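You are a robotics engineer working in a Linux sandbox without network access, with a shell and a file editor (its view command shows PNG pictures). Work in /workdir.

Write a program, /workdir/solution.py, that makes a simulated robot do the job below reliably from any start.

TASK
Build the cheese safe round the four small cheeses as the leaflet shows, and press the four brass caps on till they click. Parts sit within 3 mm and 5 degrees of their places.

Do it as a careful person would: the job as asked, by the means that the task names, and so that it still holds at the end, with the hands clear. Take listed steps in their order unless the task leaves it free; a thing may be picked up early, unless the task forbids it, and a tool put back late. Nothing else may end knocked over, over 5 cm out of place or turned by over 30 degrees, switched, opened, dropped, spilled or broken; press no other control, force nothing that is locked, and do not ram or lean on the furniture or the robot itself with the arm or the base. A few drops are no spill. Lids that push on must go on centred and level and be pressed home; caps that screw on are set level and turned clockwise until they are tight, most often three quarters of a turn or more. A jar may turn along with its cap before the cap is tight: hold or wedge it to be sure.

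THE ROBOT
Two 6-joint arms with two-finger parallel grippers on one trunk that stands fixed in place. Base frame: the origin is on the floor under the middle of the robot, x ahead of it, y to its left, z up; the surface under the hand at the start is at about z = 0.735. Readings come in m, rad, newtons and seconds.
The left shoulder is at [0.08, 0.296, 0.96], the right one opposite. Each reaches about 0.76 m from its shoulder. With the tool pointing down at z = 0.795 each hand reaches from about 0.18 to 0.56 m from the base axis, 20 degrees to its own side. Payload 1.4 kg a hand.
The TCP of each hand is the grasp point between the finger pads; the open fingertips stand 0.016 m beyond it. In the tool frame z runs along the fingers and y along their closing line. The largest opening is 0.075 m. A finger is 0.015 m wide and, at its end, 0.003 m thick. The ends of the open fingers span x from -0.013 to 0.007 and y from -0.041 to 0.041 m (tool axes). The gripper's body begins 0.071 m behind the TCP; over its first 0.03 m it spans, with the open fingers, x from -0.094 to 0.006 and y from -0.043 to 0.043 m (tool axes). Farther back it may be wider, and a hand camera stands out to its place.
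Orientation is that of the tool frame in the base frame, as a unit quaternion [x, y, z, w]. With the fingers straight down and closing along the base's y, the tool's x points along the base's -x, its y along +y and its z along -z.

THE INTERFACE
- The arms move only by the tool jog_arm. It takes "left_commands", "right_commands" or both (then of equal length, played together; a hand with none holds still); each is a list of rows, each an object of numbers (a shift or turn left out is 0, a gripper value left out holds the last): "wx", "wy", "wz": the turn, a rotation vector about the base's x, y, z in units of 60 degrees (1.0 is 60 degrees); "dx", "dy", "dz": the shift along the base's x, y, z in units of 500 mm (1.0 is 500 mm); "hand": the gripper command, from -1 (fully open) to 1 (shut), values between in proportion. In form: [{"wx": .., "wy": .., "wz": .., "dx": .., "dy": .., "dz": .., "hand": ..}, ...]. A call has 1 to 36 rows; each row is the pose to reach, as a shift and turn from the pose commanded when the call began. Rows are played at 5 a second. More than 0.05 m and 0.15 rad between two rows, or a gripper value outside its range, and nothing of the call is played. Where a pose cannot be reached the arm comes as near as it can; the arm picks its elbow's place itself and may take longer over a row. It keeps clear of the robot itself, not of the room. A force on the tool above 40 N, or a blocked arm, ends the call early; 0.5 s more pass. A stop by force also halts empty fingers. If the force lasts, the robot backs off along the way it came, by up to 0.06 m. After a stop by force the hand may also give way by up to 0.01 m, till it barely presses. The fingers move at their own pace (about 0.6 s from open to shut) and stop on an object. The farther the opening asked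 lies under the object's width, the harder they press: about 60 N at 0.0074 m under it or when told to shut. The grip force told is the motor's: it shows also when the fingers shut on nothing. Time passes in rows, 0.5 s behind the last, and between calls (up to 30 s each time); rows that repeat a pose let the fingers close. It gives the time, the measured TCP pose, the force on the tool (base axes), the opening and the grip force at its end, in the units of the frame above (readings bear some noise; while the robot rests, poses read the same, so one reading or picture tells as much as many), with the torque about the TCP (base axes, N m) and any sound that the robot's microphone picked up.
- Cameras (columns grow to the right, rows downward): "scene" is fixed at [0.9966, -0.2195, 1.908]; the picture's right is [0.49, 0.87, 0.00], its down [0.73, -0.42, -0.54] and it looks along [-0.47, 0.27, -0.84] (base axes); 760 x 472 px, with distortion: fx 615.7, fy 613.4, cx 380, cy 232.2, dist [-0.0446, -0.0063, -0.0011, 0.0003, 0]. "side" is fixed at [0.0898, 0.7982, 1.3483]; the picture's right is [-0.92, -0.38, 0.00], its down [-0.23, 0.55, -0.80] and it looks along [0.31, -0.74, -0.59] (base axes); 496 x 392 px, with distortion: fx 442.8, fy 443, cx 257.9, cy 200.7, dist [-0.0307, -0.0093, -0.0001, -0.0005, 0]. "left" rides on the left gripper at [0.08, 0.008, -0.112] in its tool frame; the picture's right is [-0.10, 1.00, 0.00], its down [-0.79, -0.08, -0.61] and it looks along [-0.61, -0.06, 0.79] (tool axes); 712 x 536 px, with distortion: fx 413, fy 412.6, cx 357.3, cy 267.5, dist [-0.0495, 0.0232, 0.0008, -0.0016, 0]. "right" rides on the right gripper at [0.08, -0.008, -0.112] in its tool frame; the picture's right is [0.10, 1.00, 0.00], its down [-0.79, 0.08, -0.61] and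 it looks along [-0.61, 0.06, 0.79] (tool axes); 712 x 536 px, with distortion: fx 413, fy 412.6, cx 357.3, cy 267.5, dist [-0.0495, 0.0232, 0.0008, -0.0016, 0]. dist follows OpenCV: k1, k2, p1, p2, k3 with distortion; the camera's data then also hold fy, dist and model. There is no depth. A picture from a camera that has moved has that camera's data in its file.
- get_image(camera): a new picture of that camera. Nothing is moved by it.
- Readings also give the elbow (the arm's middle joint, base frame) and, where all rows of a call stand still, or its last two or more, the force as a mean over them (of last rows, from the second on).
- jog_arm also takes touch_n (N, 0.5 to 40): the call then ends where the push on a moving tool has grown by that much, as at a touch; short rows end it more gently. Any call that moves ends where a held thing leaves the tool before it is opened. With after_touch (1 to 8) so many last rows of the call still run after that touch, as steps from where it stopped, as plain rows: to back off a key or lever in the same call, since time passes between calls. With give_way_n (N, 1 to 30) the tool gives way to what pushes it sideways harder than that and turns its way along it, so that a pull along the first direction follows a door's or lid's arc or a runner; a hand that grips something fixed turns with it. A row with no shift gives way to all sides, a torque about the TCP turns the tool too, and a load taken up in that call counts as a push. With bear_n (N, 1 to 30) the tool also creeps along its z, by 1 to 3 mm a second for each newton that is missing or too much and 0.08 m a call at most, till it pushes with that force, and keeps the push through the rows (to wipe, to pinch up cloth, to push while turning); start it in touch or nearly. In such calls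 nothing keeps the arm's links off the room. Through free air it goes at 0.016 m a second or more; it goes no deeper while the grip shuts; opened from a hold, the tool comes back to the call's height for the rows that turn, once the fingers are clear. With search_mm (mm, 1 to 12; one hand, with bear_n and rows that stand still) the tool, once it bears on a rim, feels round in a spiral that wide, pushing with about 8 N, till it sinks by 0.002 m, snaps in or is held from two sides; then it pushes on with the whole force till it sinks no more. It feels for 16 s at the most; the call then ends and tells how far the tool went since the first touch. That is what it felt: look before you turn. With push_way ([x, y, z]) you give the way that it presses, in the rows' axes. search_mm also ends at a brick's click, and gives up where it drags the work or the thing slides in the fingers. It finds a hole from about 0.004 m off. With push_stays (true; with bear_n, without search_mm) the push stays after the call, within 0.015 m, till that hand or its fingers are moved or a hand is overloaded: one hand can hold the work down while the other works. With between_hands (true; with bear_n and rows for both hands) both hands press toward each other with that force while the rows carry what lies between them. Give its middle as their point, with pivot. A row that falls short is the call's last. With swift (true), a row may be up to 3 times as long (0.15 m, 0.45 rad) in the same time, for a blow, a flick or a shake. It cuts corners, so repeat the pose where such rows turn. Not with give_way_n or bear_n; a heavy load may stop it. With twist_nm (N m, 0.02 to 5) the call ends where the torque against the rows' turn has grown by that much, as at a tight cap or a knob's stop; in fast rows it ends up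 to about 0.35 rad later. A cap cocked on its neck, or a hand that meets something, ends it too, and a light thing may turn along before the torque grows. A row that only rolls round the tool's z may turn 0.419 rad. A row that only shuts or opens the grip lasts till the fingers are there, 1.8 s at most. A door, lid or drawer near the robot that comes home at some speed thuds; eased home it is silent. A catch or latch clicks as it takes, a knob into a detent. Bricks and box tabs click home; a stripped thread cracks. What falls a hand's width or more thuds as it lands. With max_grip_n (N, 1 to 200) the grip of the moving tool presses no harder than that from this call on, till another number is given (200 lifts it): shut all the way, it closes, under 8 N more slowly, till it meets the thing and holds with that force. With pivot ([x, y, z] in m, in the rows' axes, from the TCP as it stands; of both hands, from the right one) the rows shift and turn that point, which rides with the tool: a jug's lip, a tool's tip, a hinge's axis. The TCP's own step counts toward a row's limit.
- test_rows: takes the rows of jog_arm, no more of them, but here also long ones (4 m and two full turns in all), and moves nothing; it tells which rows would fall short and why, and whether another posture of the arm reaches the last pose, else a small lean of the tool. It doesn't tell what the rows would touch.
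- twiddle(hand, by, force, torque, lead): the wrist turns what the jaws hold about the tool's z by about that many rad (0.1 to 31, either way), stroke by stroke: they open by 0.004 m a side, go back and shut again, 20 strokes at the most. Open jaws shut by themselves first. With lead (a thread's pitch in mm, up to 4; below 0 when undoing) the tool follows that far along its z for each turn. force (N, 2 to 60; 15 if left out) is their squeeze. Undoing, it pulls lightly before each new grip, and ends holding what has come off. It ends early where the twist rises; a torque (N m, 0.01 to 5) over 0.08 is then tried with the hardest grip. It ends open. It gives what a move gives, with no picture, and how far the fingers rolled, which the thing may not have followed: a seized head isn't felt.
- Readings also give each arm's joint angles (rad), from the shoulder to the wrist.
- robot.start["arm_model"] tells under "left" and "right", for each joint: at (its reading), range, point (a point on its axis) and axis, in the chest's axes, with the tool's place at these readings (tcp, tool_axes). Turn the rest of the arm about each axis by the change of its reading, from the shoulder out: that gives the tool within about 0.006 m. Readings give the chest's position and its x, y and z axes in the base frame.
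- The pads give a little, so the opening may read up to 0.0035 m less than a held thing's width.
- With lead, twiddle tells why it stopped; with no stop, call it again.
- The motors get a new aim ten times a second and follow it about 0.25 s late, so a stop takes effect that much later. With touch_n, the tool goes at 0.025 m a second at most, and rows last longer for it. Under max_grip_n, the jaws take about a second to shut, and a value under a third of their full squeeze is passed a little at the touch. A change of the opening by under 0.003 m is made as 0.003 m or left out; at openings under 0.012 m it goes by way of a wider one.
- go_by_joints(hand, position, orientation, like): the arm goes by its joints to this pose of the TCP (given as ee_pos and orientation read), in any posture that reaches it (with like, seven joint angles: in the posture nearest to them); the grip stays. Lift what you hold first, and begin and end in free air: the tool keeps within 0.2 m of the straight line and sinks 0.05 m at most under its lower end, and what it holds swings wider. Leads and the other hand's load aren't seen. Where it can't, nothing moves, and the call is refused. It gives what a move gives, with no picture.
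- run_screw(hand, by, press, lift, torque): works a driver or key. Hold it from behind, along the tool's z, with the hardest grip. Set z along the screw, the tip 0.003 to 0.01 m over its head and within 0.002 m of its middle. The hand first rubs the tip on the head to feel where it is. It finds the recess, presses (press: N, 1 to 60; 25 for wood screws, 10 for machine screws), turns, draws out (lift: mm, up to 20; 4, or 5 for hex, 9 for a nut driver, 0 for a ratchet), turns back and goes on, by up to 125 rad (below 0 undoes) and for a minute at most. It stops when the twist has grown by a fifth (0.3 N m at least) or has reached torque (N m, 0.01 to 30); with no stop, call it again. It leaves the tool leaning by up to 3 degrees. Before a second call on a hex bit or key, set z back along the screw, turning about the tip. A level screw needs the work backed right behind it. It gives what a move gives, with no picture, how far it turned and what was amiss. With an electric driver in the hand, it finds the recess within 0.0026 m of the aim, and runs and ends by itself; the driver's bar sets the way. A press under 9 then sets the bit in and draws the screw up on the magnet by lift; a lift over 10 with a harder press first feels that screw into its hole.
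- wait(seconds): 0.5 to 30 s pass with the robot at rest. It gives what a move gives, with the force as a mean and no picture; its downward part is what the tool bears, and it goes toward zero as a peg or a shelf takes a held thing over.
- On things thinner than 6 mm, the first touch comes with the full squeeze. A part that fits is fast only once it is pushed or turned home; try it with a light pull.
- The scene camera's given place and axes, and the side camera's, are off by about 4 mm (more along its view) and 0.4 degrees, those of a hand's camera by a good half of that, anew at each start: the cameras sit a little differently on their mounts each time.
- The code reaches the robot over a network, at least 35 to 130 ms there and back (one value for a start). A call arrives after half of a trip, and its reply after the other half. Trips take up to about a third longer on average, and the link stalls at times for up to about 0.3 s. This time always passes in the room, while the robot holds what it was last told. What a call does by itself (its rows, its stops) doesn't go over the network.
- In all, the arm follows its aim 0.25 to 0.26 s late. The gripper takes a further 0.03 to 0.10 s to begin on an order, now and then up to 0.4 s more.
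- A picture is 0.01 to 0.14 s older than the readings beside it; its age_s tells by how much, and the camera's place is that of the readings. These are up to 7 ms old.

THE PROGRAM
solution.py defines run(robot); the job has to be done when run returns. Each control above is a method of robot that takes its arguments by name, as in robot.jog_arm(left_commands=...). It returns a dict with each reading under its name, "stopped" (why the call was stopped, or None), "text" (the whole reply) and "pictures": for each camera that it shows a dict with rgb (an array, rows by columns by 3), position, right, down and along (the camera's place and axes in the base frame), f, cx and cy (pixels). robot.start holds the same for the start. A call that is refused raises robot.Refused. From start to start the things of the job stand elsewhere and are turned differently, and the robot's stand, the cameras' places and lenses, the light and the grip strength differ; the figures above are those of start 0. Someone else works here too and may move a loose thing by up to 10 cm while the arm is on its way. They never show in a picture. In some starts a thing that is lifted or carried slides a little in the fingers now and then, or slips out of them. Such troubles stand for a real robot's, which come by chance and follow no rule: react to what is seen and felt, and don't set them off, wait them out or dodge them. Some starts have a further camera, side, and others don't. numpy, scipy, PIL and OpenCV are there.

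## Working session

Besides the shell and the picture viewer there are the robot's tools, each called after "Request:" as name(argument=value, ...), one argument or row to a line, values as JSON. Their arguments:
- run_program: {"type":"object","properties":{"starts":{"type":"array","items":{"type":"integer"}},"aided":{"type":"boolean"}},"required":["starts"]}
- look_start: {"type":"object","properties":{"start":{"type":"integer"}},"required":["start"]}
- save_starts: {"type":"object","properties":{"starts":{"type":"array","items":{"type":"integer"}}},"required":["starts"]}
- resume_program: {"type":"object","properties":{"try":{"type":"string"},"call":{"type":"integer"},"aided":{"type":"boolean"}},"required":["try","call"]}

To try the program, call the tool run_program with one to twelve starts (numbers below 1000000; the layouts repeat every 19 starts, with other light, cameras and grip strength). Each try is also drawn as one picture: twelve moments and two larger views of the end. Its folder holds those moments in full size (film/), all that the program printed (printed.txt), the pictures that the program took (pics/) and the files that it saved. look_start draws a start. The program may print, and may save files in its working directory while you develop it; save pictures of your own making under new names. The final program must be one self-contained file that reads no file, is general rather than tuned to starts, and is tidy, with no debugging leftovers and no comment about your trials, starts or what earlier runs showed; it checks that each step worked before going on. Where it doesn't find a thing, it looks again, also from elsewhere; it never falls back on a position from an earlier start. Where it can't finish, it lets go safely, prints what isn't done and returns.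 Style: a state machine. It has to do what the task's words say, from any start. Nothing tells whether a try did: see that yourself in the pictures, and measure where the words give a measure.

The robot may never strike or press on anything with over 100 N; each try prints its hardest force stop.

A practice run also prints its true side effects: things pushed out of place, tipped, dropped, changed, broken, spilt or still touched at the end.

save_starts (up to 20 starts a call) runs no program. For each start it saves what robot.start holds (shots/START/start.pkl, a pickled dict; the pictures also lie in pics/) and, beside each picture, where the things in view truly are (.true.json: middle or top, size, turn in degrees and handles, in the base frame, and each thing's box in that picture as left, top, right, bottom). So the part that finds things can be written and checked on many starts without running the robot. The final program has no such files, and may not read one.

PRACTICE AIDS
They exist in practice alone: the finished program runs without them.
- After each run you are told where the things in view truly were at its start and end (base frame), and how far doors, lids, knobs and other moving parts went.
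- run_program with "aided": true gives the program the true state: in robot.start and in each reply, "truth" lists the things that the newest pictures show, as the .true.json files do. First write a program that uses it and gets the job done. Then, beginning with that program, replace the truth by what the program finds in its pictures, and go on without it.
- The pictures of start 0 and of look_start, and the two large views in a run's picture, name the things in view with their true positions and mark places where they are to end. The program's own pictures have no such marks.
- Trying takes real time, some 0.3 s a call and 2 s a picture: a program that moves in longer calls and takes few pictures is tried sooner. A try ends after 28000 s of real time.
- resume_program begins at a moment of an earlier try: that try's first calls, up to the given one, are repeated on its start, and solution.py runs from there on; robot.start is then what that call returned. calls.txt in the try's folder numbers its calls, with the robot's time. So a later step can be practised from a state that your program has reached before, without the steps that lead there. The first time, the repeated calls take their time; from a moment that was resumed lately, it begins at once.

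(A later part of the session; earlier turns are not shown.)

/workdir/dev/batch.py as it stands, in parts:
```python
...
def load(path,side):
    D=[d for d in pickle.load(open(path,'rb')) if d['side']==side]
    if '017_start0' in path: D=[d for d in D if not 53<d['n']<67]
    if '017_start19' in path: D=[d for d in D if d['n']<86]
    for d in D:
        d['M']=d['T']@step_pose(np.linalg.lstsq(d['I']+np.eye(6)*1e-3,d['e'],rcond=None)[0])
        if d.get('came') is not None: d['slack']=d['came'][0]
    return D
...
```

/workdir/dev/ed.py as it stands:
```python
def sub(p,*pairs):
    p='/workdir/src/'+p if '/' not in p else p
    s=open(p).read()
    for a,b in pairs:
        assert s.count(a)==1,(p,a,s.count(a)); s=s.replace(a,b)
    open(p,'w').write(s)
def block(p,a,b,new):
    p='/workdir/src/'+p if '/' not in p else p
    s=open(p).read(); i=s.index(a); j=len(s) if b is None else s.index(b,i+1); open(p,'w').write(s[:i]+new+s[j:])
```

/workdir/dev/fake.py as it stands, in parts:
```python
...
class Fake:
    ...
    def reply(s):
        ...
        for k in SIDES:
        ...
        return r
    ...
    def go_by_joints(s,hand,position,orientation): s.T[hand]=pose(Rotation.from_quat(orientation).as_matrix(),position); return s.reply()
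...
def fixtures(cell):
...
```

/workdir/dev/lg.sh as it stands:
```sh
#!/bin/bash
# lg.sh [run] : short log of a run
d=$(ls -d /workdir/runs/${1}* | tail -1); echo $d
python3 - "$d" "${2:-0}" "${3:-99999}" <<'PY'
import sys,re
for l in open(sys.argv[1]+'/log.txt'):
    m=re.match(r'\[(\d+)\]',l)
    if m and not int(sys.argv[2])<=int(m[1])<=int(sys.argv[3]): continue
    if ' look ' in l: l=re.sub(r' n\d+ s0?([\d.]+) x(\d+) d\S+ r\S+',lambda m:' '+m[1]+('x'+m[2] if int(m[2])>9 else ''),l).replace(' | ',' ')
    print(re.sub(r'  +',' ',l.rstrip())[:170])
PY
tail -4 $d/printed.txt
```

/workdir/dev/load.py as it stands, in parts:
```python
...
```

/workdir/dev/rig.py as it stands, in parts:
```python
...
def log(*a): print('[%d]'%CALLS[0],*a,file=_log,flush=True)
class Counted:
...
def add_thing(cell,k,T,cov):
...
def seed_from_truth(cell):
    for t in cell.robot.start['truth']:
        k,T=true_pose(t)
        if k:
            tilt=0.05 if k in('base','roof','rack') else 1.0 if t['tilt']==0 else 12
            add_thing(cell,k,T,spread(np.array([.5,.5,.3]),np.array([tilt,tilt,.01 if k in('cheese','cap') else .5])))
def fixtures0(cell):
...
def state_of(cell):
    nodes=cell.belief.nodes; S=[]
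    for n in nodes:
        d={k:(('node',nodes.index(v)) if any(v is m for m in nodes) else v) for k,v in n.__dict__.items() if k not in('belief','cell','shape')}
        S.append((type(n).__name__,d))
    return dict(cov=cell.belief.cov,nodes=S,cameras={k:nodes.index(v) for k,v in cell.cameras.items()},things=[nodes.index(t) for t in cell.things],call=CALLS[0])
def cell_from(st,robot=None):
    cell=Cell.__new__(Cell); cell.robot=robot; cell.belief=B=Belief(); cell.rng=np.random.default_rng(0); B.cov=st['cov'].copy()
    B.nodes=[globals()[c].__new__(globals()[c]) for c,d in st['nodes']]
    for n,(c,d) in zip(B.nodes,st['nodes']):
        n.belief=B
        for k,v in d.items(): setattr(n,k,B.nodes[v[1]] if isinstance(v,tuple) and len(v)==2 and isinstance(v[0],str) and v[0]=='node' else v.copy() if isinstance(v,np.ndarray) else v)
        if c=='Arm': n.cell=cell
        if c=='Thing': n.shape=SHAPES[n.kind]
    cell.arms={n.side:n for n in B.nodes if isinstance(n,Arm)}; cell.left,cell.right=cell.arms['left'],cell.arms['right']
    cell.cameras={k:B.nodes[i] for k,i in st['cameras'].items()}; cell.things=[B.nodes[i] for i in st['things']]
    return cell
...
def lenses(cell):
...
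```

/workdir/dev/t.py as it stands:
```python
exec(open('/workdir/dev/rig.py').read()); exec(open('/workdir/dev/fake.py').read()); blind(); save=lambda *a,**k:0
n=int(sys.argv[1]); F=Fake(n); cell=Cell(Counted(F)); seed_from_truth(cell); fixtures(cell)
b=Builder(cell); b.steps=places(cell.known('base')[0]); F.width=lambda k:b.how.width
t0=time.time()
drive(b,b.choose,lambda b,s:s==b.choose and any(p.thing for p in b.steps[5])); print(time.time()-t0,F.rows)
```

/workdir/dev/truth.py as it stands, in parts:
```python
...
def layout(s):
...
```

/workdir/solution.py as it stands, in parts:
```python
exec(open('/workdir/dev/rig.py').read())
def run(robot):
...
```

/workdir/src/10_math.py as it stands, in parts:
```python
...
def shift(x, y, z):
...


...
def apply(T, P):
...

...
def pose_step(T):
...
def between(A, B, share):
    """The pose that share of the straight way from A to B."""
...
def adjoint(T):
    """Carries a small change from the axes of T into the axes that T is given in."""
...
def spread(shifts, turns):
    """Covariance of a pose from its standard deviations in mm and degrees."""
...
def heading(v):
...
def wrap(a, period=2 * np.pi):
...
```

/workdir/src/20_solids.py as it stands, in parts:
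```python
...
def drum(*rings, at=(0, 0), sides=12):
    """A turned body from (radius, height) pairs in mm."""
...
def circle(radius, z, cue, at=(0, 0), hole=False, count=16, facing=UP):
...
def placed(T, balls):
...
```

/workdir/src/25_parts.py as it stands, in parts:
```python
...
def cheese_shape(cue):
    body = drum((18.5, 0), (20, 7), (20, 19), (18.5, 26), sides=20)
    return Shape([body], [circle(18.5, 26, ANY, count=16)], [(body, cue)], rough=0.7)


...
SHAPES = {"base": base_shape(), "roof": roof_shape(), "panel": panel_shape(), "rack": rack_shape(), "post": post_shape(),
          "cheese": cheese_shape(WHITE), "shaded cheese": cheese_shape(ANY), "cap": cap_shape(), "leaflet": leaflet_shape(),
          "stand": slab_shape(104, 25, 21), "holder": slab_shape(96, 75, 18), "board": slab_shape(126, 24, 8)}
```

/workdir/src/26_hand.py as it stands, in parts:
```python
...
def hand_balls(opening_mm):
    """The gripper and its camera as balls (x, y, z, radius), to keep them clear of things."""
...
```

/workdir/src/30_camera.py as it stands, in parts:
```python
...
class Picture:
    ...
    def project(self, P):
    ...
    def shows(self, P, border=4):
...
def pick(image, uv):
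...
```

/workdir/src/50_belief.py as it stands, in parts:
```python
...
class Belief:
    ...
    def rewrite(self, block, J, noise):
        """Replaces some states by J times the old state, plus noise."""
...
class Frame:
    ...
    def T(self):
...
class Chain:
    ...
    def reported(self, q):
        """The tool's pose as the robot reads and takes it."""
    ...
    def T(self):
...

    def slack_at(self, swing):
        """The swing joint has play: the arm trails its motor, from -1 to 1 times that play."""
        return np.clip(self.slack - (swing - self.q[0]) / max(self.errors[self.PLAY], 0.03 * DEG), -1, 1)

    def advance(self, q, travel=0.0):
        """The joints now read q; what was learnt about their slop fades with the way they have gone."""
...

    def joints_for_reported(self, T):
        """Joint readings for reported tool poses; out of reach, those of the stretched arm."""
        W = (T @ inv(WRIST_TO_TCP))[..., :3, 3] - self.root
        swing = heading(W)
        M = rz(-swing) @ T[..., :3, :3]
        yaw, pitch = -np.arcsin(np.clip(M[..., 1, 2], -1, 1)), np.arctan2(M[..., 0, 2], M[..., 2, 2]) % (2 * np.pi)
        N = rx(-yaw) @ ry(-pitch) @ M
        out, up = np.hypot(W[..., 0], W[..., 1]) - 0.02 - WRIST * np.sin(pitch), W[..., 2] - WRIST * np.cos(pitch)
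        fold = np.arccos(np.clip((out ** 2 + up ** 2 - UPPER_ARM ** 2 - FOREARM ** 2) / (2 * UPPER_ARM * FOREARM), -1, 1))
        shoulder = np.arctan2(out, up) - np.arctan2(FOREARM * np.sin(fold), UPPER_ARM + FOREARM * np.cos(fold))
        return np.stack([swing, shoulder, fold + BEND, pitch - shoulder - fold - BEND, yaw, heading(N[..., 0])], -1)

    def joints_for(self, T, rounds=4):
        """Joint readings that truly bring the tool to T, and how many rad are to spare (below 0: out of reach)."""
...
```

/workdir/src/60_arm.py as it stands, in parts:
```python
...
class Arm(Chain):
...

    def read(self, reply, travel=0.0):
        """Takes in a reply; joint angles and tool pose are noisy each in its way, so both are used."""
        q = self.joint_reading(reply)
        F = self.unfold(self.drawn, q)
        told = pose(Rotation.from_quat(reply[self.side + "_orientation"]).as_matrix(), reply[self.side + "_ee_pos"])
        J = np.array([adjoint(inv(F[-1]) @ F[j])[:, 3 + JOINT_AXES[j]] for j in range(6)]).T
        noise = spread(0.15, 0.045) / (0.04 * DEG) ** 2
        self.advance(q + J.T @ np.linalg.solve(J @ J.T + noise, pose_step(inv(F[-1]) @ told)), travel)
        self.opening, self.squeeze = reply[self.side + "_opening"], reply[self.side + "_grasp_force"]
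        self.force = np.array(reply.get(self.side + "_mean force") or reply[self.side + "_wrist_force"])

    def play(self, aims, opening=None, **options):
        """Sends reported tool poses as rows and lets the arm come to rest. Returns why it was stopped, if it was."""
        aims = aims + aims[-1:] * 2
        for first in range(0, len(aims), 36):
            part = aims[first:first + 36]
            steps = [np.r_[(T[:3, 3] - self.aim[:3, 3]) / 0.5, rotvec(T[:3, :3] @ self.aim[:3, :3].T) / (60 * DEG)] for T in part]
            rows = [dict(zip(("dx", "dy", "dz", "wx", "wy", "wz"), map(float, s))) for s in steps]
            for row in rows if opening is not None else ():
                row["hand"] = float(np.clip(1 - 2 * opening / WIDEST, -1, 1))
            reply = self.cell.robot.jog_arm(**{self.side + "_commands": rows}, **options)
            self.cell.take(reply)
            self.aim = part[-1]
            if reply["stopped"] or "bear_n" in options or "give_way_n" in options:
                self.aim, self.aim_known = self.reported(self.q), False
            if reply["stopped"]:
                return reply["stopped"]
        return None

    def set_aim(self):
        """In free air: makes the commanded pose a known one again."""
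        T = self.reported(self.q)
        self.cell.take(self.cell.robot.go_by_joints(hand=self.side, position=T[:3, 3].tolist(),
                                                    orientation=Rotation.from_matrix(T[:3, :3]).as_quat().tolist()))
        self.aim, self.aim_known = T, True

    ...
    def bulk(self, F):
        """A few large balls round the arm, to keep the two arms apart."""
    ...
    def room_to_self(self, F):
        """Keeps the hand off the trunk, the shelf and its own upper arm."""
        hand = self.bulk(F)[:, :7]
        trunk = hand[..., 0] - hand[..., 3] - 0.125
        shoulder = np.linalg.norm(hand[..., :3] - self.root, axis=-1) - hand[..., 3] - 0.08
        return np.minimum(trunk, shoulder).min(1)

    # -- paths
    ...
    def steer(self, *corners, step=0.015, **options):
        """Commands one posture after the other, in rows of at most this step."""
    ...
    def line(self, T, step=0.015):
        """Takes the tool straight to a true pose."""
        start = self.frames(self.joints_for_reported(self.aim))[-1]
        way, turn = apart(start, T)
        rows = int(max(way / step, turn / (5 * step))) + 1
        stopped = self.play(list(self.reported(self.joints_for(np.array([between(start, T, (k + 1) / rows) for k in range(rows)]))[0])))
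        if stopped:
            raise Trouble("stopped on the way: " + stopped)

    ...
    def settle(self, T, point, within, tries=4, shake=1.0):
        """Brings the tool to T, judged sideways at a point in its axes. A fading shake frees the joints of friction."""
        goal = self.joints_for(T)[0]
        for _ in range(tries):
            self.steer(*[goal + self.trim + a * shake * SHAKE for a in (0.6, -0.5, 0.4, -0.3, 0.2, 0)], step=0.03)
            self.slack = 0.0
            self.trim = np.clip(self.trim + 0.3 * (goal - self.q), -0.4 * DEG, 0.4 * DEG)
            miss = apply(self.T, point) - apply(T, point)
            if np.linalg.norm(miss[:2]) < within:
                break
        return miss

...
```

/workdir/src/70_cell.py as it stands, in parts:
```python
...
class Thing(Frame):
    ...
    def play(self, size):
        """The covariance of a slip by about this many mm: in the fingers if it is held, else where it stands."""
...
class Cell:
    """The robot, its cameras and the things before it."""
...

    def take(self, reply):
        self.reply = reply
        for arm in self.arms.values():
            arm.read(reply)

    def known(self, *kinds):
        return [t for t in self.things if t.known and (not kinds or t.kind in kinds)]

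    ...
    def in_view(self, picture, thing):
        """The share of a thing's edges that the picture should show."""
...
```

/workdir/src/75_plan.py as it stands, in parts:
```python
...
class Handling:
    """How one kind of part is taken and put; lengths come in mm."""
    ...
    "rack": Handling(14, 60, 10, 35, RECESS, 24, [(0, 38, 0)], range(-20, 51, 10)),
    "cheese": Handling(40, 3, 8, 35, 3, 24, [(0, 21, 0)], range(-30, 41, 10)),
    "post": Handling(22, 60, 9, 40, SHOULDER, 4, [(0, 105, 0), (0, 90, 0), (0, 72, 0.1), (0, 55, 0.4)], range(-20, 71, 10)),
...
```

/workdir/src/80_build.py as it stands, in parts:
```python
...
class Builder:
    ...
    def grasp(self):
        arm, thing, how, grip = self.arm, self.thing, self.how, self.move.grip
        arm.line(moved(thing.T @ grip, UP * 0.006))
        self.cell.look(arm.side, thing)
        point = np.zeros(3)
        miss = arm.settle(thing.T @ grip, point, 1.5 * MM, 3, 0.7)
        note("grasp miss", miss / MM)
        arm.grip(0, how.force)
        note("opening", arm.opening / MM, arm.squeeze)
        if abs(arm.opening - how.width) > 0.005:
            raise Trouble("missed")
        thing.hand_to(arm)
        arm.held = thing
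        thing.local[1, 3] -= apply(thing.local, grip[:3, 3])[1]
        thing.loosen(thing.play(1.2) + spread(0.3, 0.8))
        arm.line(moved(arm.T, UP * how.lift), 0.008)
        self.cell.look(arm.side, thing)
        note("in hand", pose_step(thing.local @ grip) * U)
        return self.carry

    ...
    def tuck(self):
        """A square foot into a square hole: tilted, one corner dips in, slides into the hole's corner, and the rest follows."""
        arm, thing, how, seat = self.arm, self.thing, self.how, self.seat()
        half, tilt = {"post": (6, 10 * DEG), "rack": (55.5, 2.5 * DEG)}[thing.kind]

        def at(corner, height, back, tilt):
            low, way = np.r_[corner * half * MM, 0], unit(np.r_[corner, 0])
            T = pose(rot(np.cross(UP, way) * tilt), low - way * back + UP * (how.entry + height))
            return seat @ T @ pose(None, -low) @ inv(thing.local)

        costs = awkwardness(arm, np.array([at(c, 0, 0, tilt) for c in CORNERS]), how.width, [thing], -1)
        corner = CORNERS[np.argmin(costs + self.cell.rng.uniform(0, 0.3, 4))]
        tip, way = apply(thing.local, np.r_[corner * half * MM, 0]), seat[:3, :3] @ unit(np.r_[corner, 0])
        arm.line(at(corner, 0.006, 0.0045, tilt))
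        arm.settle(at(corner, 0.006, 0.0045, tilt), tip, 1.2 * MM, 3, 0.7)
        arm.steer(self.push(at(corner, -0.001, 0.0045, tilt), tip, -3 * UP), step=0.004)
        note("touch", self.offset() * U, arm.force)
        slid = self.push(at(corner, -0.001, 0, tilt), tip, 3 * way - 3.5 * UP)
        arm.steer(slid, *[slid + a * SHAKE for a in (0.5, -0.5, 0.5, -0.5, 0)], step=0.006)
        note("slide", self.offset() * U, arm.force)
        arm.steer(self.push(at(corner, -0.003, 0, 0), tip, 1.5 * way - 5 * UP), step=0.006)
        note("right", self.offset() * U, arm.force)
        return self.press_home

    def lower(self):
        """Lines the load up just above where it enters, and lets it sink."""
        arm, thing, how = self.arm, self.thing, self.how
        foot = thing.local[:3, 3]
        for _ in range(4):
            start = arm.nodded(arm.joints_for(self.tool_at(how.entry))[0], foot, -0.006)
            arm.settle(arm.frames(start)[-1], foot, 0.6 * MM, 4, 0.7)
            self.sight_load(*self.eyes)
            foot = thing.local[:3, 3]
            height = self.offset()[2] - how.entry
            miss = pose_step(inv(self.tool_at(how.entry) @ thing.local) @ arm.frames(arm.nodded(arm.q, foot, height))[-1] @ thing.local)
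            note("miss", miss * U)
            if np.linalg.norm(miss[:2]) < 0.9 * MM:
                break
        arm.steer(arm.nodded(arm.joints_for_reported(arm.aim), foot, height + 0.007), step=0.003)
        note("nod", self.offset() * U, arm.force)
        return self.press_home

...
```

View /workdir/v/a.png

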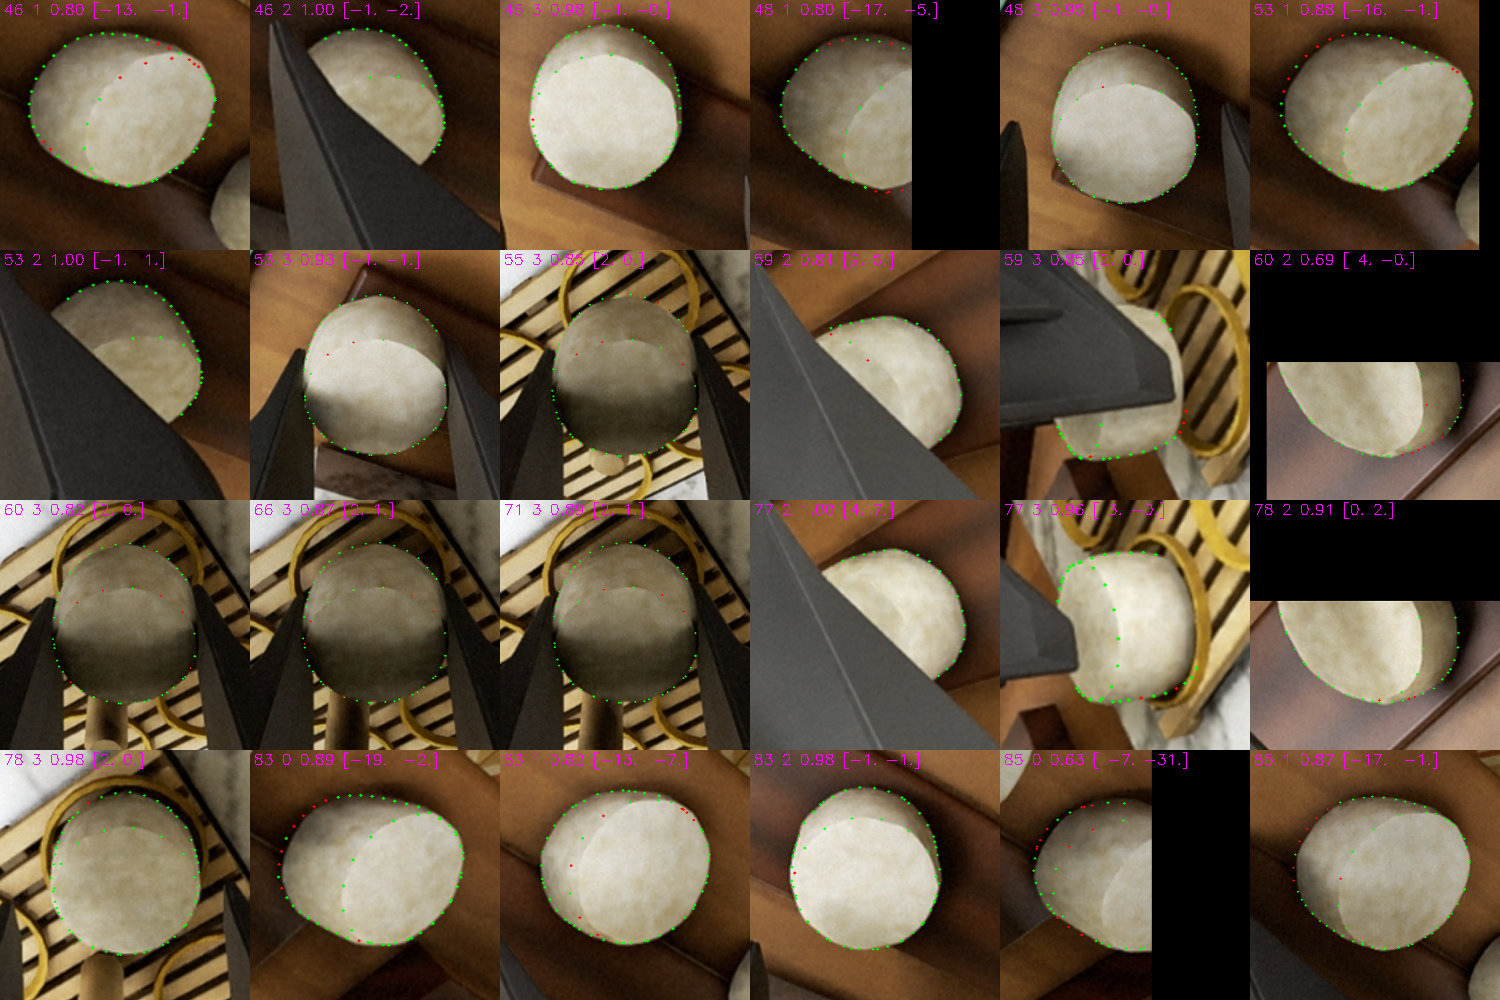

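```bash
cd /workdir; python3 - <<'EOF'
exec(open('dev/ed.py').read())
sub('25_parts.py',("drum((18.5, 0), (20, 7), (20, 19), (18.5, 26), sides=20)","drum((17.8, 0), (20, 8), (20, 18), (17.8, 26), sides=20)"),("circle(18.5, 26, ANY","circle(17.8, 26, ANY"))
block('50_belief.py','    def slack_at','    def joints_for_reported','''    def advance(self, q, asked=None):
        """The joints now read q, after being asked along some postures. What was learnt about their slop fades.
        The swing joint has play: the arm trails its motor, from -1 to 1 times that play."""
        asked = q[None] if asked is None else asked
        way = np.maximum(np.abs(asked - self.q).max(0) - 0.3 * DEG, np.abs(q - self.q))
        keep = np.exp(-(way + 0.3 * way.max()) / (np.array([1, 12, 12, 12, 12, 5]) * DEG))
        block = slice(self.block.start + self.SLOP.start, self.block.stop)
        J = np.zeros((6, len(self.belief.cov)))
        J[:, block] = np.diag(keep)
        self.belief.rewrite(block, J, np.diag(self.SLOP_SIZE ** 2 * (1 - keep ** 2)))
        self.errors[self.SLOP] *= keep
        friction, swing = min(abs(asked[-1, 0] - q[0]), 0.4 * DEG), self.q[0]
        for aim, lag in [(a, friction + 0.02 * DEG) for a in asked[:, 0]] + [(q[0], 0.08 * DEG)]:
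            step = np.clip(swing, aim - lag, aim + lag) - swing
            swing, self.slack = swing + step, np.clip(self.slack - step / max(self.errors[self.PLAY], 0.05 * DEG), -1, 1)
        self.q = q

''')
sub('60_arm.py',("def read(self, reply, travel=0.0):","def read(self, reply, asked=None):"),("pose_step(inv(F[-1]) @ told)), travel)","pose_step(inv(F[-1]) @ told)), asked)"),
("""            self.cell.take(reply)
            self.aim = part[-1]
            if reply["stopped"] or "bear_n" in options or "give_way_n" in options:
                self.aim, self.aim_known = self.reported(self.q), False
            if reply["stopped"]:
                return reply["stopped"]
""","""            stopped = reply["stopped"] or next((key for key in reply if "out of reach" in key), None)
            self.reply, self.aim = reply, part[-1]
            self.read(reply, None if stopped else self.joints_for_reported(np.array(part)))
            if stopped or "bear_n" in options or "give_way_n" in options:
                self.aim, self.aim_known = self.reported(self.q), False
            if stopped:
                return stopped
"""),
("""        self.cell.take(self.cell.robot.go_by_joints(hand=self.side, position=T[:3, 3].tolist(),
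                                                    orientation=Rotation.from_matrix(T[:3, :3]).as_quat().tolist()))
""","""        self.read(self.cell.robot.go_by_joints(hand=self.side, position=T[:3, 3].tolist(),
                                               orientation=Rotation.from_matrix(T[:3, :3]).as_quat().tolist()))
"""),
("""        hand = self.bulk(F)[:, :7]
        trunk = hand[..., 0] - hand[..., 3] - 0.125
        shoulder = np.linalg.norm(hand[..., :3] - self.root, axis=-1) - hand[..., 3] - 0.08
        return np.minimum(trunk, shoulder).min(1)
""","""        P, radius = np.split(placed(F[-1], hand_balls(75)[-38:]), [3], -1)
        shelf = np.maximum(P[..., 0] - 0.165, P[..., 2] - 0.92)
        shoulder = np.linalg.norm(P - self.root, axis=-1) - 0.1
        return (np.minimum(np.minimum(shelf, shoulder), P[..., 0] - 0.125) - radius[..., 0]).min(1)
"""),
("""        stopped = self.play(list(self.reported(self.joints_for(np.array([between(start, T, (k + 1) / rows) for k in range(rows)]))[0])))
""","""        q, spare = self.joints_for(np.array([between(start, T, (k + 1) / rows) for k in range(rows)]))
        stopped = self.steer(*q, step=0.022) if spare.min() > -0.08 else "out of reach"
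"""),
("            self.slack = 0.0\n",""),
)
block('70_cell.py','    def take(self','    def known','')
sub('80_build.py',('''{"post": (6, 10 * DEG), "rack": (55.5, 2.5 * DEG)}''','''{"post": (6, 10 * DEG), "rack": (55.5, 5 * DEG)}'''),
("""        arm.held = thing
""","""        arm.held = thing
        thing.shape = SHAPES.get("shaded " + thing.kind, thing.shape)
"""))
sub('dev/rig.py',("if c=='Thing': n.shape=SHAPES[n.kind]","if c=='Thing': n.shape=SHAPES.get(('shaded ' if n.parent else '')+n.kind,SHAPES[n.kind])"),("('belief','cell','shape')","('belief','cell','shape','reply')"),
("""            add_thing(cell,k,T,spread(np.array([.5,.5,.3]),np.array([tilt,tilt,.01 if k in('cheese','cap') else .5])))""","""            A=adjoint(shift(0,0,.013*(k=='cheese')))
            add_thing(cell,k,T,A@spread(np.array([.5,.5,.3]),np.array([tilt,tilt,.01 if k in('cheese','cap') else .5]))@A.T)"""))
EOF
grep -n "cell.take\|\.take(" src/* dev/*.py; cat runs/016_start0/solution.py; python3 -c "
exec(open('/workdir/dev/rig.py').read())
print(len(hand_balls(75))); print(hand_balls(75)[-40:-30]*1000)"
```

```text
exec(open('/workdir/dev/rig.py').read())
def run(robot):
    cell=Cell(Counted(robot)); seed_from_truth(cell); fixtures0(cell); L,R=cell.left,cell.right
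    for s in SIDES:
        pic=cell.snap(s); log(cell.see_fingers(pic).share)
    cell.look('scene',*cell.known()); cell.look('side',*cell.known())
    R.travel(R.joints_for(tool_pose([0.3,-0.05,0.93],0.5))[0]); cell.look('right')
    R.travel(R.joints_for(tool_pose([0.4,-0.1,0.9],0.8,.4))[0]); cell.look('right')
    L.travel(L.joints_for(tool_pose([0.45,0.15,0.92],0))[0]); cell.look('left')
    b=Builder(cell); b.steps=places(cell.known('base')[0])
    drive(b,b.choose,lambda b,s:s==b.choose and b.steps[3][0].thing and b.steps[3][1].thing)
248
[[ -9.15 -47.5  -68.     7.  ]
 [ -9.15 -55.5  -68.     7.  ]
 [ -0.5   47.5  -68.     7.  ]
 [ -0.5   55.5  -68.     7.  ]
 [ -0.5  -47.5  -68.     7.  ]
 [ -0.5  -55.5  -68.     7.  ]
 [-82.   -36.   -80.    13.  ]
 [-82.   -18.   -80.    13.  ]
 [-82.     0.   -80.    13.  ]
 [-82.    18.   -80.    13.  ]]
```

```bash
cd /workdir; python3 - <<'EOF'
exec(open('dev/ed.py').read())
sub('60_arm.py',("hand_balls(75)[-38:]","hand_balls(75)[-34:]"))
sub('80_build.py',('''half, tilt = {"post": (6, 10 * DEG), "rack": (55.5, 5 * DEG)}[thing.kind]''','''half, tilt, dip = {"post": (6, 10 * DEG, -0.001), "rack": (55.5, 7 * DEG, -0.007)}[thing.kind]'''),
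("at(corner, -0.001, 0.0045, tilt), tip, -3 * UP)","at(corner, dip, 0.0045, tilt), tip, -3 * UP)"),
("at(corner, -0.001, 0, tilt), tip, 3 * way","at(corner, dip, 0, tilt), tip, 3 * way"),
("at(corner, -0.003, 0, 0), tip, 1.5 * way - 5 * UP)","at(corner, min(dip, -0.003), 0, 0), tip, 1.5 * way - 5 * UP)"),
("if np.linalg.norm(miss[:2]) < 0.9 * MM:",'if np.linalg.norm(miss[:2]) < {"cheese": 1.8, "roof": 1.5, "cap": 1.3}.get(thing.kind, 0.9) * MM:'))
sub('75_plan.py',('Handling(40, 3, 8','Handling(40, 2, 8'))
EOF
cp runs/016_start0/solution.py solution.py; sed -i 's/s==b.choose and b.steps\[3\]\[0\].thing and b.steps\[3\]\[1\].thing/s==b.choose and all(p.thing for p in b.steps[2])/' solution.py; timeout 500 python3 dev/t.py 0 2>&1 | tail -3
```

```text
    self.move = move = max((m for m in moves if np.isfinite(m.cost)), key=lambda m: m.cost)
                       ~~~^^^^^^^^^^^^^^^^^^^^^^^^^^^^^^^^^^^^^^^^^^^^^^^^^^^^^^^^^^^^^^^^^
ValueError: max() iterable argument is empty
```

Request:
run_program(
  starts=[0],
  aided=true,
)

```text
start 0: the program crashed; ended at 21 s after 16 calls; force stops 0; side effects: none; picture: runs/020_start0/film.png
truly, at the start (base frame, m): marble base middle [0.436, 0.126, 0.749], turned -87.0 degrees; grooved post middle [0.52, 0.434, 0.815], turned -74.0 degrees; grooved post middle [0.534, 0.384, 0.815], turned -74.0 degrees; grooved post middle [0.549, 0.334, 0.815], turned -74.0 degrees; grooved post middle [0.563, 0.285, 0.815], turned -74.0 degrees; slatted rack middle [0.519, -0.046, 0.759], turned 92.0 degrees; small round cheese middle [0.248, 0.254, 0.753], turned -24.0 degrees; small round cheese middle [0.248, 0.171, 0.752], turned 14.0 degrees; small round cheese middle [0.29, 0.104, 0.756], turned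 52.0 degrees; small round cheese middle [0.279, 0.021, 0.756], turned 78.0 degrees; mesh panel middle [0.283, 0.387, 0.794], turned -90.0 degrees; mesh panel middle [0.333, 0.387, 0.794], turned -90.0 degrees; mesh panel middle [0.383, 0.387, 0.794], turned -90.0 degrees; mesh panel middle [0.433, 0.387, 0.794], turned -90.0 degrees; green roof middle [0.335, -0.116, 0.759], turned -97.0 degrees; brass acorn cap middle [0.529, -0.157, 0.744], turned 120.0 degrees
truly, at the end (base frame, m): marble base middle [0.436, 0.126, 0.749], turned -87.0 degrees; grooved post middle [0.52, 0.434, 0.815], turned -74.0 degrees; grooved post middle [0.534, 0.384, 0.815], turned -74.0 degrees; grooved post middle [0.549, 0.334, 0.815], turned -74.0 degrees; grooved post middle [0.563, 0.285, 0.815], turned -74.0 degrees; slatted rack middle [0.564, -0.057, 0.759], turned 93.0 degrees; small round cheese middle [0.248, 0.254, 0.753], turned -24.0 degrees; small round cheese middle [0.248, 0.171, 0.752], turned 14.0 degrees; small round cheese middle [0.29, 0.104, 0.756], turned 52.0 degrees; small round cheese middle [0.279, 0.021, 0.756], turned 78.0 degrees; mesh panel middle [0.283, 0.387, 0.794], turned -90.0 degrees; mesh panel middle [0.333, 0.387, 0.794], turned -90.0 degrees; mesh panel middle [0.383, 0.387, 0.794], turned -90.0 degrees; mesh panel middle [0.433, 0.387, 0.794], turned -90.0 degrees; green roof middle [0.335, -0.116, 0.759], turned -97.0 degrees; brass acorn cap middle [0.529, -0.157, 0.744], turned 120.0 degrees
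Traceback (most recent call last):
  File "solution.py", line 11, in run
    drive(b,b.choose,lambda b,s:s==b.choose and all(p.thing for p in b.steps[2]))
    ~~~~~^^^^^^^^^^^^^^^^^^^^^^^^^^^^^^^^^^^^^^^^^^^^^^^^^^^^^^^^^^^^^^^^^^^^^^^^
  File "<string>", line 98, in drive
  File "/workdir/src/80_build.py", line 66, in reach
    raise Trouble("not there")
<run_path>.Trouble: not there
```

```bash
cd /workdir; dev/lg.sh 020 | grep -v "look\|==" | cut -c1-130
```

```text
/workdir/runs/020_start0
[1] 0.8612939294450908
[2] 0.9833567718263374
[12] costs [0.54]
[12] move rack left [ 0.52 -0.05 0.73] [0.44 0.13 0.76] 30 [ 0. 0. 38.] 0.0
  File "<string>", line 98, in drive
  File "/workdir/src/80_build.py", line 66, in reach
    raise Trouble("not there")
<run_path>.Trouble: not there
```

```bash
cd /workdir; cat > dev/t3.py <<'EOF'
import cv2,numpy as np,sys,pickle
ims=[]
for n in map(int,sys.argv[2:]):
    im=pickle.load(open(f'shots/{n}/start.pkl','rb'))['pictures'][sys.argv[1]]['rgb'].copy(); cv2.putText(im,str(n),(5,20),0,.7,(255,255,0),2); ims.append(im)
cv2.imwrite('v/a.png',np.vstack([np.hstack(ims[i:i+2]) for i in range(0,len(ims),2)])[:,:,::-1])
EOF
python3 dev/t3.py scene 1 5 13 16 22 27; python3 - <<'EOF'
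exec(open('/workdir/dev/rig.py').read())
for n in range(19):
    D=layout(n); P=pickle.load(open(f'/workdir/shots/{n}/start.pkl','rb'))['pictures']
    f=lambda k:' '.join('%.2f,%.2f'%tuple(T[:2,3]) for T in D[k])
    yaw=lambda k,p:'%.0f'%(wrap(heading(D[k][0][:3,0]),p*DEG)/DEG)
    print(n,'side' in P,np.array(P['scene']['position']),'B',f('base'),'R',f('roof'),'K',f('rack'),'| Pn',np.mean([T[:2,3] for T in D['panel']],0),yaw('panel',180),'Po',np.mean([T[:2,3] for T in D['post']],0),yaw('post',90),'C',np.mean([T[:2,3] for T in D['cheese']],0),[int(T[2,3]*1000) for T in D['cheese']])
EOF
```

```text
0 True [ 1.   -0.22  1.91] B 0.44,0.13 R 0.34,-0.12 K 0.52,-0.05 | Pn [0.36 0.39] -90 Po [0.54 0.36] 16 C [0.27 0.14] [740, 739, 743, 743]
1 True [ 1.03 -0.26  1.46] B 0.43,0.04 R 0.33,-0.20 K 0.51,-0.15 | Pn [0.37 0.28] 89 Po [0.52 0.26] -1 C [0.27 0.05] [743, 743, 743, 743]
2 True [0.09 1.05 1.58] B 0.48,0.11 R 0.40,-0.25 K 0.58,-0.07 | Pn [0.43 0.34] -90 Po [0.58 0.34] 0 C [0.39 0.1 ] [735, 739, 743, 735]
3 True [ 0.93 -0.36  1.55] B 0.48,0.05 R 0.41,-0.31 K 0.57,-0.14 | Pn [0.41 0.29] -90 Po [0.61 0.27] -3 C [0.36 0.1 ] [743, 735, 743, 743]
4 True [ 1.17 -0.18  1.84] B 0.46,0.13 R 0.33,-0.11 K 0.52,-0.05 | Pn [0.36 0.39] -90 Po [0.55 0.35] 15 C [0.32 0.16] [735, 743, 743, 743]
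5 True [ 0.93 -0.14  1.62] B 0.50,0.06 R 0.40,-0.23 K 0.57,-0.14 | Pn [0.41 0.29] -90 Po [0.57 0.29] 0 C [0.31 0.06] [740, 743, 743, 743]
6 True [ 1.16 -0.28  1.42] B 0.49,0.07 R 0.38,-0.26 K 0.58,-0.17 | Pn [0.4  0.27] -89 Po [0.55 0.28] 1 C [0.43 0.01] [735, 740, 735, 740]
7 True [0.08 0.5  1.68] B 0.48,0.11 R 0.40,-0.23 K 0.59,-0.09 | Pn [0.41 0.33] 89 Po [0.6  0.33] -7 C [0.35 0.07] [735, 743, 743, 735]
8 True [ 1.11 -0.13  1.48] B 0.50,0.06 R 0.40,-0.27 K 0.59,-0.17 | Pn [0.39 0.29] -89 Po [0.57 0.27] -1 C [0.34 0.05] [743, 743, 740, 740]
9 True [ 0.11 -0.46  1.67] B 0.49,0.12 R 0.41,-0.17 K 0.59,-0.06 | Pn [0.43 0.32] -90 Po [0.57 0.34] 0 C [0.33 0.09] [743, 743, 743, 743]
10 True [0.75 0.65 1.35] B 0.43,0.04 R 0.35,-0.19 K 0.51,-0.17 | Pn [0.36 0.29] -90 Po [0.53 0.28] 2 C [0.3  0.05] [735, 743, 743, 743]
11 True [ 0.72 -0.37  1.58] B 0.48,0.10 R 0.39,-0.19 K 0.56,-0.10 | Pn [0.41 0.34] -90 Po [0.61 0.31] 16 C [0.32 0.1 ] [743, 743, 743, 743]
12 True [-0.08  0.98  1.51] B 0.44,0.06 R 0.32,-0.26 K 0.54,-0.14 | Pn [0.35 0.28] -86 Po [0.54 0.28] -1 C [ 0.3  -0.03] [743, 735, 735, 743]
13 True [ 1.12 -0.3   1.45] B 0.55,0.06 R 0.45,-0.20 K 0.62,-0.15 | Pn [0.45 0.27] -88 Po [0.63 0.28] -4 C [0.37 0.04] [743, 743, 743, 740]
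14 True [0.01 1.07 1.53] B 0.42,0.15 R 0.33,-0.18 K 0.58,-0.20 | Pn [0.36 0.39] -90 Po [0.55 0.38] 10 C [0.33 0.07] [743, 735, 735, 743]
15 True [ 0.48 -0.94  1.79] B 0.52,0.07 R 0.42,-0.23 K 0.66,-0.16 | Pn [0.46 0.28] 86 Po [0.62 0.28] -6 C [0.46 0.02] [743, 735, 740, 735]
16 True [0.1  0.4  1.71] B 0.52,-0.07 R 0.38,-0.36 K 0.77,-0.31 | Pn [0.43 0.24] -90 Po [0.61 0.18] 10 C [ 0.36 -0.04] [743, 743, 735, 740]
17 True [0.88 0.58 1.34] B 0.44,0.07 R 0.33,-0.29 K 0.50,-0.11 | Pn [0.35 0.29] 86 Po [0.55 0.28] -1 C [0.37 0.01] [735, 739, 735, 743]
18 True [0.55 0.65 1.66] B 0.48,0.04 R 0.39,-0.28 K 0.57,-0.14 | Pn [0.4  0.28] 88 Po [0.61 0.27] 3 C [0.36 0.03] [743, 743, 743, 735]
```

View /workdir/v/a.png

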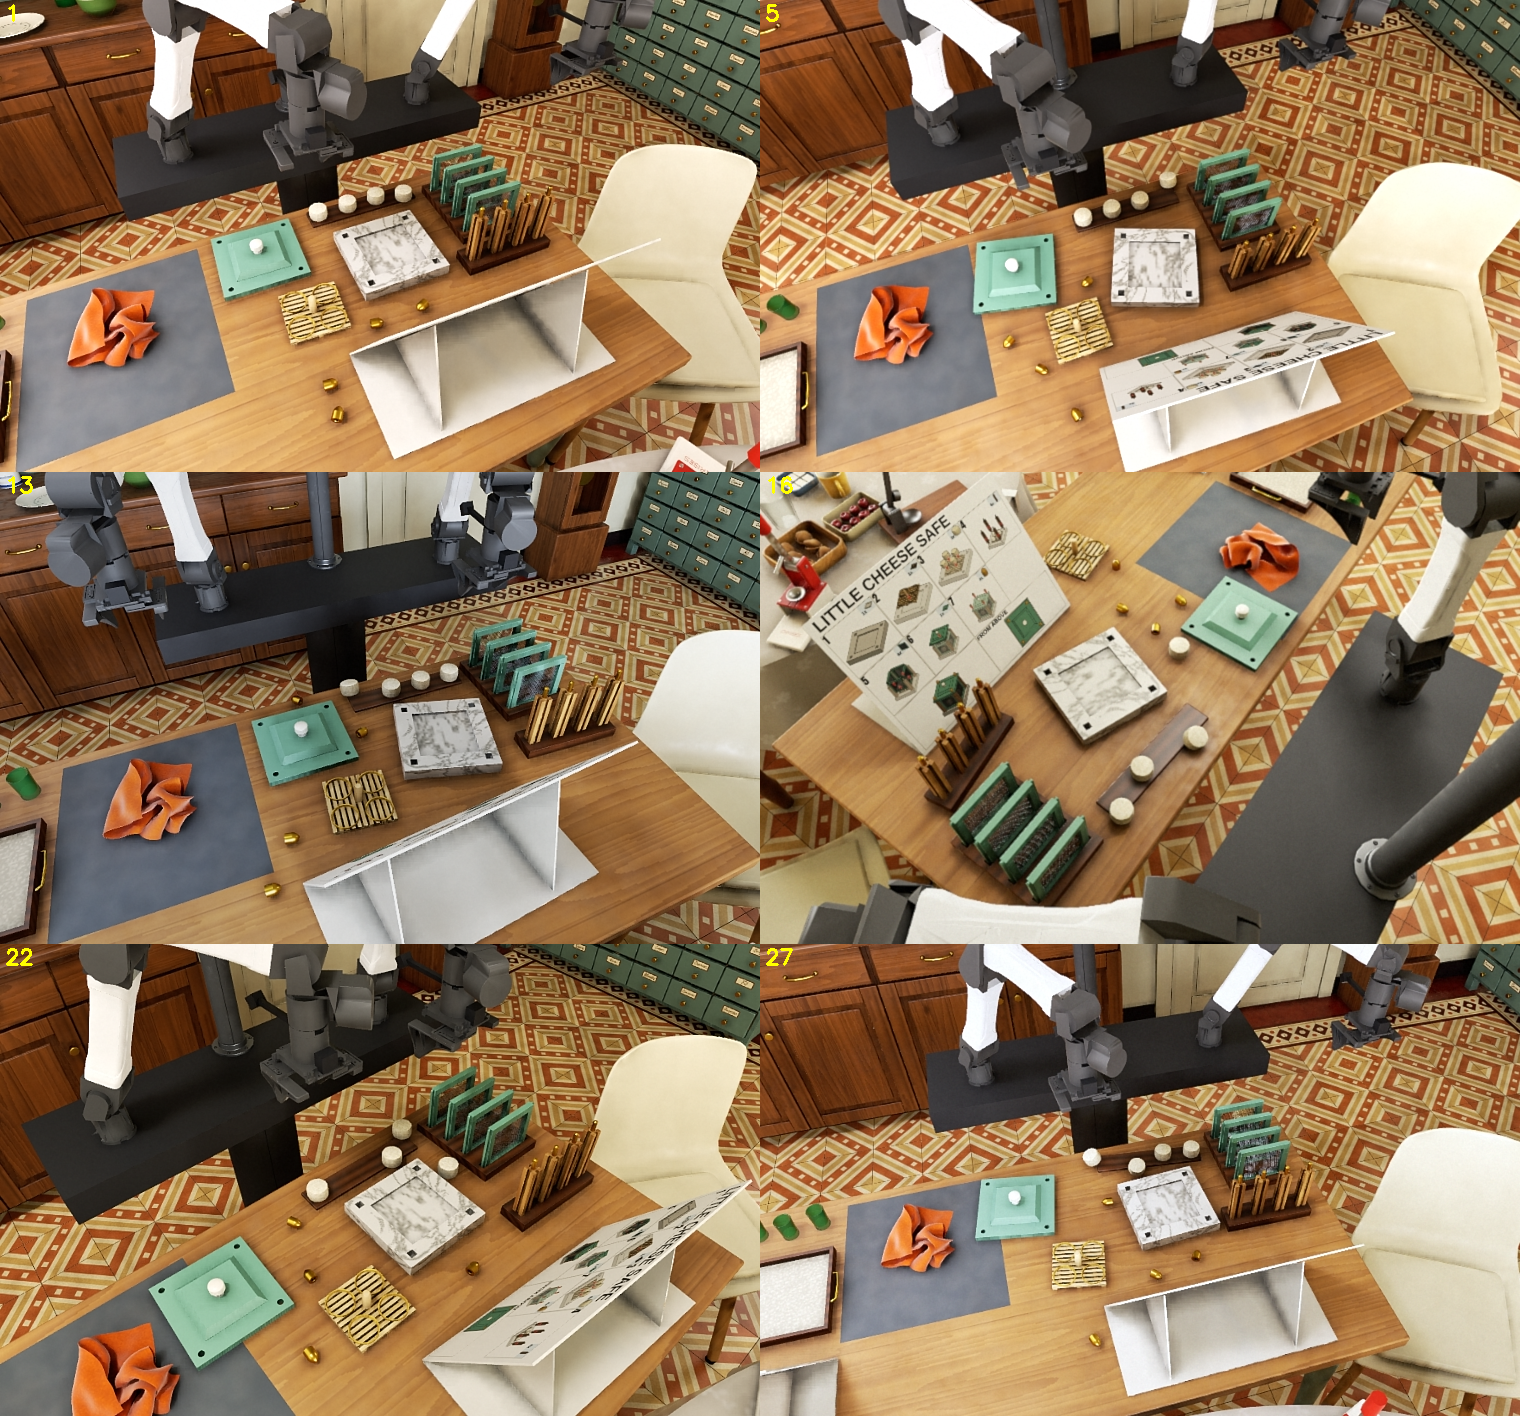

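```bash
cd /workdir; cat > dev/t3.py <<'EOF'
exec(open('/workdir/dev/rig.py').read()); exec(open('/workdir/dev/fake.py').read())
import collections
S=collections.defaultdict(list); rel=collections.defaultdict(list)
for n in range(38):
    D=layout(n)
    if n<19:
        for k,ax in(('post',1),('panel',0)):
            P=np.array([T[:3,3] for T in D[k]]); P=P[np.argsort(P[:,ax])]; d=P[-1]-P[0]
            print(n,k,len(P),np.linalg.norm(np.diff(P,axis=0),axis=1)*1000,P[:,2]*1000-735,[round(wrap(heading(T[:3,0])-heading(d),np.pi/2)/DEG) for T in D[k]],end=' | ')
        print()
    cell=Cell(Counted(Fake(n))); seed_from_truth(cell); fixtures(cell)
    for cam in('scene','side'):
        if cam not in cell.lenses: continue
        pic=cell.lenses[cam]; eye=cell.cameras[cam]
        for t in cell.known('base','roof'): cell.see(pic,t)
        lg=np.log(cv2.GaussianBlur(pic.rgb,(0,0),.7)+12)
        def col(P):
            Q=apply(inv(eye.T),P); Q=Q[pic.shows(Q)]
            if not len(Q): return None
            c=pick(lg,pic.project(Q)[None])[0]; return np.median(np.c_[c[:,1]-c[:,0],c[:,2]-c[:,1],c.mean(1)],0)
        g=np.array([(x,y,TABLE) for x in np.arange(.25,.7,.02) for y in np.arange(-.35,.4,.02)]); tab=col(g); S['table'].append(tab)
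        for k,pts in dict(base=[(x,y,28) for x in(-70,0,70) for y in(-40,40)],roof=[(x,y,10) for x in(-70,70) for y in(-40,40)],cheese=[(0,0,22)],cap=[(x,y,z) for x in(-4,4) for y in(-4,4) for z in(5,10,15)],rack=[(x,y,9) for x in range(-45,46,9) for y in range(-45,46,9)],panel=[(x,0,108) for x in(-40,0,40)],post=[(0,0,z) for z in(30,50,70,90,110)],stand=[(x,y,21) for x in(-98,98) for y in (-15,15)]).items():
            for t in cell.known(k):
                if cell.in_view(pic,t)>.8:
                    c=col(apply(t.T,np.array(pts)*MM))
                    if c is not None: S[k].append(c); rel[k].append(c-tab)
for k in S: print(k,len(S[k]),*[np.percentile(S[k],p,0) for p in(3,50,97)],'rel',*([np.percentile(rel[k],p,0) for p in(3,50,97)] if k in rel else []))
EOF
python3 dev/t3.py
```

```text
0 post 4 [50.96 52.2  51.92] [6. 6. 6. 6.] [0, 0, 0, 0] | 0 panel 4 [50. 50. 50.] [4.5 4.5 4.5 4.5] [0, 0, 0, 0] | 
1 post 4 [52.01 52.01 52.01] [6. 6. 6. 6.] [0, 0, 0, 0] | 1 panel 4 [49.01 50.04 50.01] [4.5 4.5 4.5 4.5] [1, 1, 1, 1] | 
2 post 4 [52.   52.   52.01] [6. 6. 6. 6.] [0, 0, 0, 0] | 2 panel 4 [50. 50. 50.] [4.5 4.5 4.5 4.5] [0, 0, 0, 0] | 
3 post 4 [52.04 52.09 52.04] [6. 6. 6. 6.] [0, 0, 0, 0] | 3 panel 4 [50. 50. 50.] [4.5 4.5 4.5 4.5] [0, 0, 0, 0] | 
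4 post 4 [51.66 52.63 51.66] [6. 6. 6. 6.] [1, 1, 1, 1] | 4 panel 4 [50. 50. 50.] [4.5 4.5 4.5 4.5] [0, 0, 0, 0] | 
5 post 4 [52. 52. 52.] [6. 6. 6. 6.] [0, 0, 0, 0] | 5 panel 4 [50. 50. 50.] [4.5 4.5 4.5 4.5] [0, 0, 0, 0] | 
6 post 4 [52.01 52.01 52.04] [6. 6. 6. 6.] [0, 0, 0, 0] | 6 panel 4 [50.01 50.01 50.01] [4.5 4.5 4.5 4.5] [0, 0, 0, 0] | 
7 post 4 [51.48 52.35 51.48] [6. 6. 6. 6.] [0, 0, 0, 0] | 7 panel 4 [50.01 50.01 50.  ] [4.5 4.5 4.5 4.5] [0, 0, 0, 0] | 
8 post 4 [52.01 52.04 52.01] [6. 6. 6. 6.] [0, 0, 0, 0] | 8 panel 4 [50.01 50.01 50.01] [4.5 4.5 4.5 4.5] [0, 0, 0, 0] | 
9 post 4 [52. 52. 52.] [6. 6. 6. 6.] [0, 0, 0, 0] | 9 panel 4 [50.01 50.   50.  ] [4.5 4.5 4.5 4.5] [0, 0, 0, 0] | 
10 post 4 [52.04 52.04 52.01] [6. 6. 6. 6.] [0, 0, 0, 0] | 10 panel 4 [50. 50. 50.] [4.5 4.5 4.5 4.5] [0, 0, 0, 0] | 
11 post 4 [51.66 51.92 51.92] [6. 6. 6. 6.] [1, 1, 1, 1] | 11 panel 4 [50. 50. 50.] [4.5 4.5 4.5 4.5] [0, 0, 0, 0] | 
12 post 4 [52.01 52.01 52.04] [6. 6. 6. 6.] [0, 0, 0, 0] | 12 panel 4 [50.09 50.16 50.09] [4.5 4.5 4.5 4.5] [0, 0, 0, 0] | 
13 post 4 [52.09 51.16 52.09] [6. 6. 6. 6.] [0, 0, 0, 0] | 13 panel 4 [50.04 50.04 50.04] [4.5 4.5 4.5 4.5] [0, 0, 0, 0] | 
14 post 4 [51.97 52.77 51.97] [6. 6. 6. 6.] [-1, -1, -1, -1] | 14 panel 4 [50.   50.01 50.  ] [4.5 4.5 4.5 4.5] [0, 0, 0, 0] | 
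15 post 4 [51.35 52.24 52.35] [6. 6. 6. 6.] [0, 0, 0, 0] | 15 panel 4 [50.16 50.16 50.09] [4.5 4.5 4.5 4.5] [0, 0, 0, 0] | 
16 post 4 [51.62 51.79 52.77] [6. 6. 6. 6.] [0, 0, 0, 0] | 16 panel 4 [50.   50.   50.01] [4.5 4.5 4.5 4.5] [0, 0, 0, 0] | 
17 post 4 [52.01 52.01 52.01] [6. 6. 6. 6.] [0, 0, 0, 0] | 17 panel 4 [50.09 50.16 50.09] [4.5 4.5 4.5 4.5] [0, 0, 0, 0] | 
18 post 4 [52.15 52.09 51.09] [6. 6. 6. 6.] [-1, -1, -1, -1] | 18 panel 4 [50.04 50.01 50.04] [4.5 4.5 4.5 4.5] [0, 0, 0, 0] | 
table 76 [-0.34 -0.55  4.51] [-0.22 -0.35  4.79] [-0.11 -0.19  5.  ] rel
base 66 [-0.07 -0.1   5.17] [-0.02 -0.05  5.38] [ 0.02 -0.    5.52] rel [0.09 0.17 0.44] [0.2  0.32 0.54] [0.29 0.47 0.68]
roof 47 [ 0.14 -0.2   4.89] [ 0.26 -0.13  5.19] [ 0.34 -0.07  5.34] rel [0.3  0.13 0.23] [0.49 0.24 0.32] [0.64 0.38 0.44]
cheese 265 [-0.1  -0.27  5.08] [-0.04 -0.11  5.39] [ 0.   -0.04  5.54] rel [0.07 0.03 0.32] [0.18 0.24 0.59] [0.29 0.42 0.83]
rack 62 [-0.24 -0.54  4.58] [-0.18 -0.44  4.89] [-0.11 -0.36  5.09] rel [-0.04 -0.22 -0.12] [ 0.05 -0.07  0.08] [0.16 0.07 0.21]
panel 144 [ 0.15 -0.28  4.72] [ 0.24 -0.18  5.05] [ 0.32 -0.1   5.25] rel [ 0.33 -0.   -0.07] [0.45 0.15 0.28] [0.59 0.29 0.61]
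post 267 [-0.64 -0.98  3.44] [-0.45 -0.74  4.14] [-0.25 -0.51  4.94] rel [-0.46 -0.68 -1.44] [-0.24 -0.4  -0.63] [ 0.02 -0.1   0.12]
stand 2 [-0.44 -0.37  3.73] [-0.43 -0.37  4.04] [-0.42 -0.37  4.35] rel [-0.17 -0.05 -0.67] [-0.17 -0.02 -0.64] [-0.17  0.01 -0.61]
```

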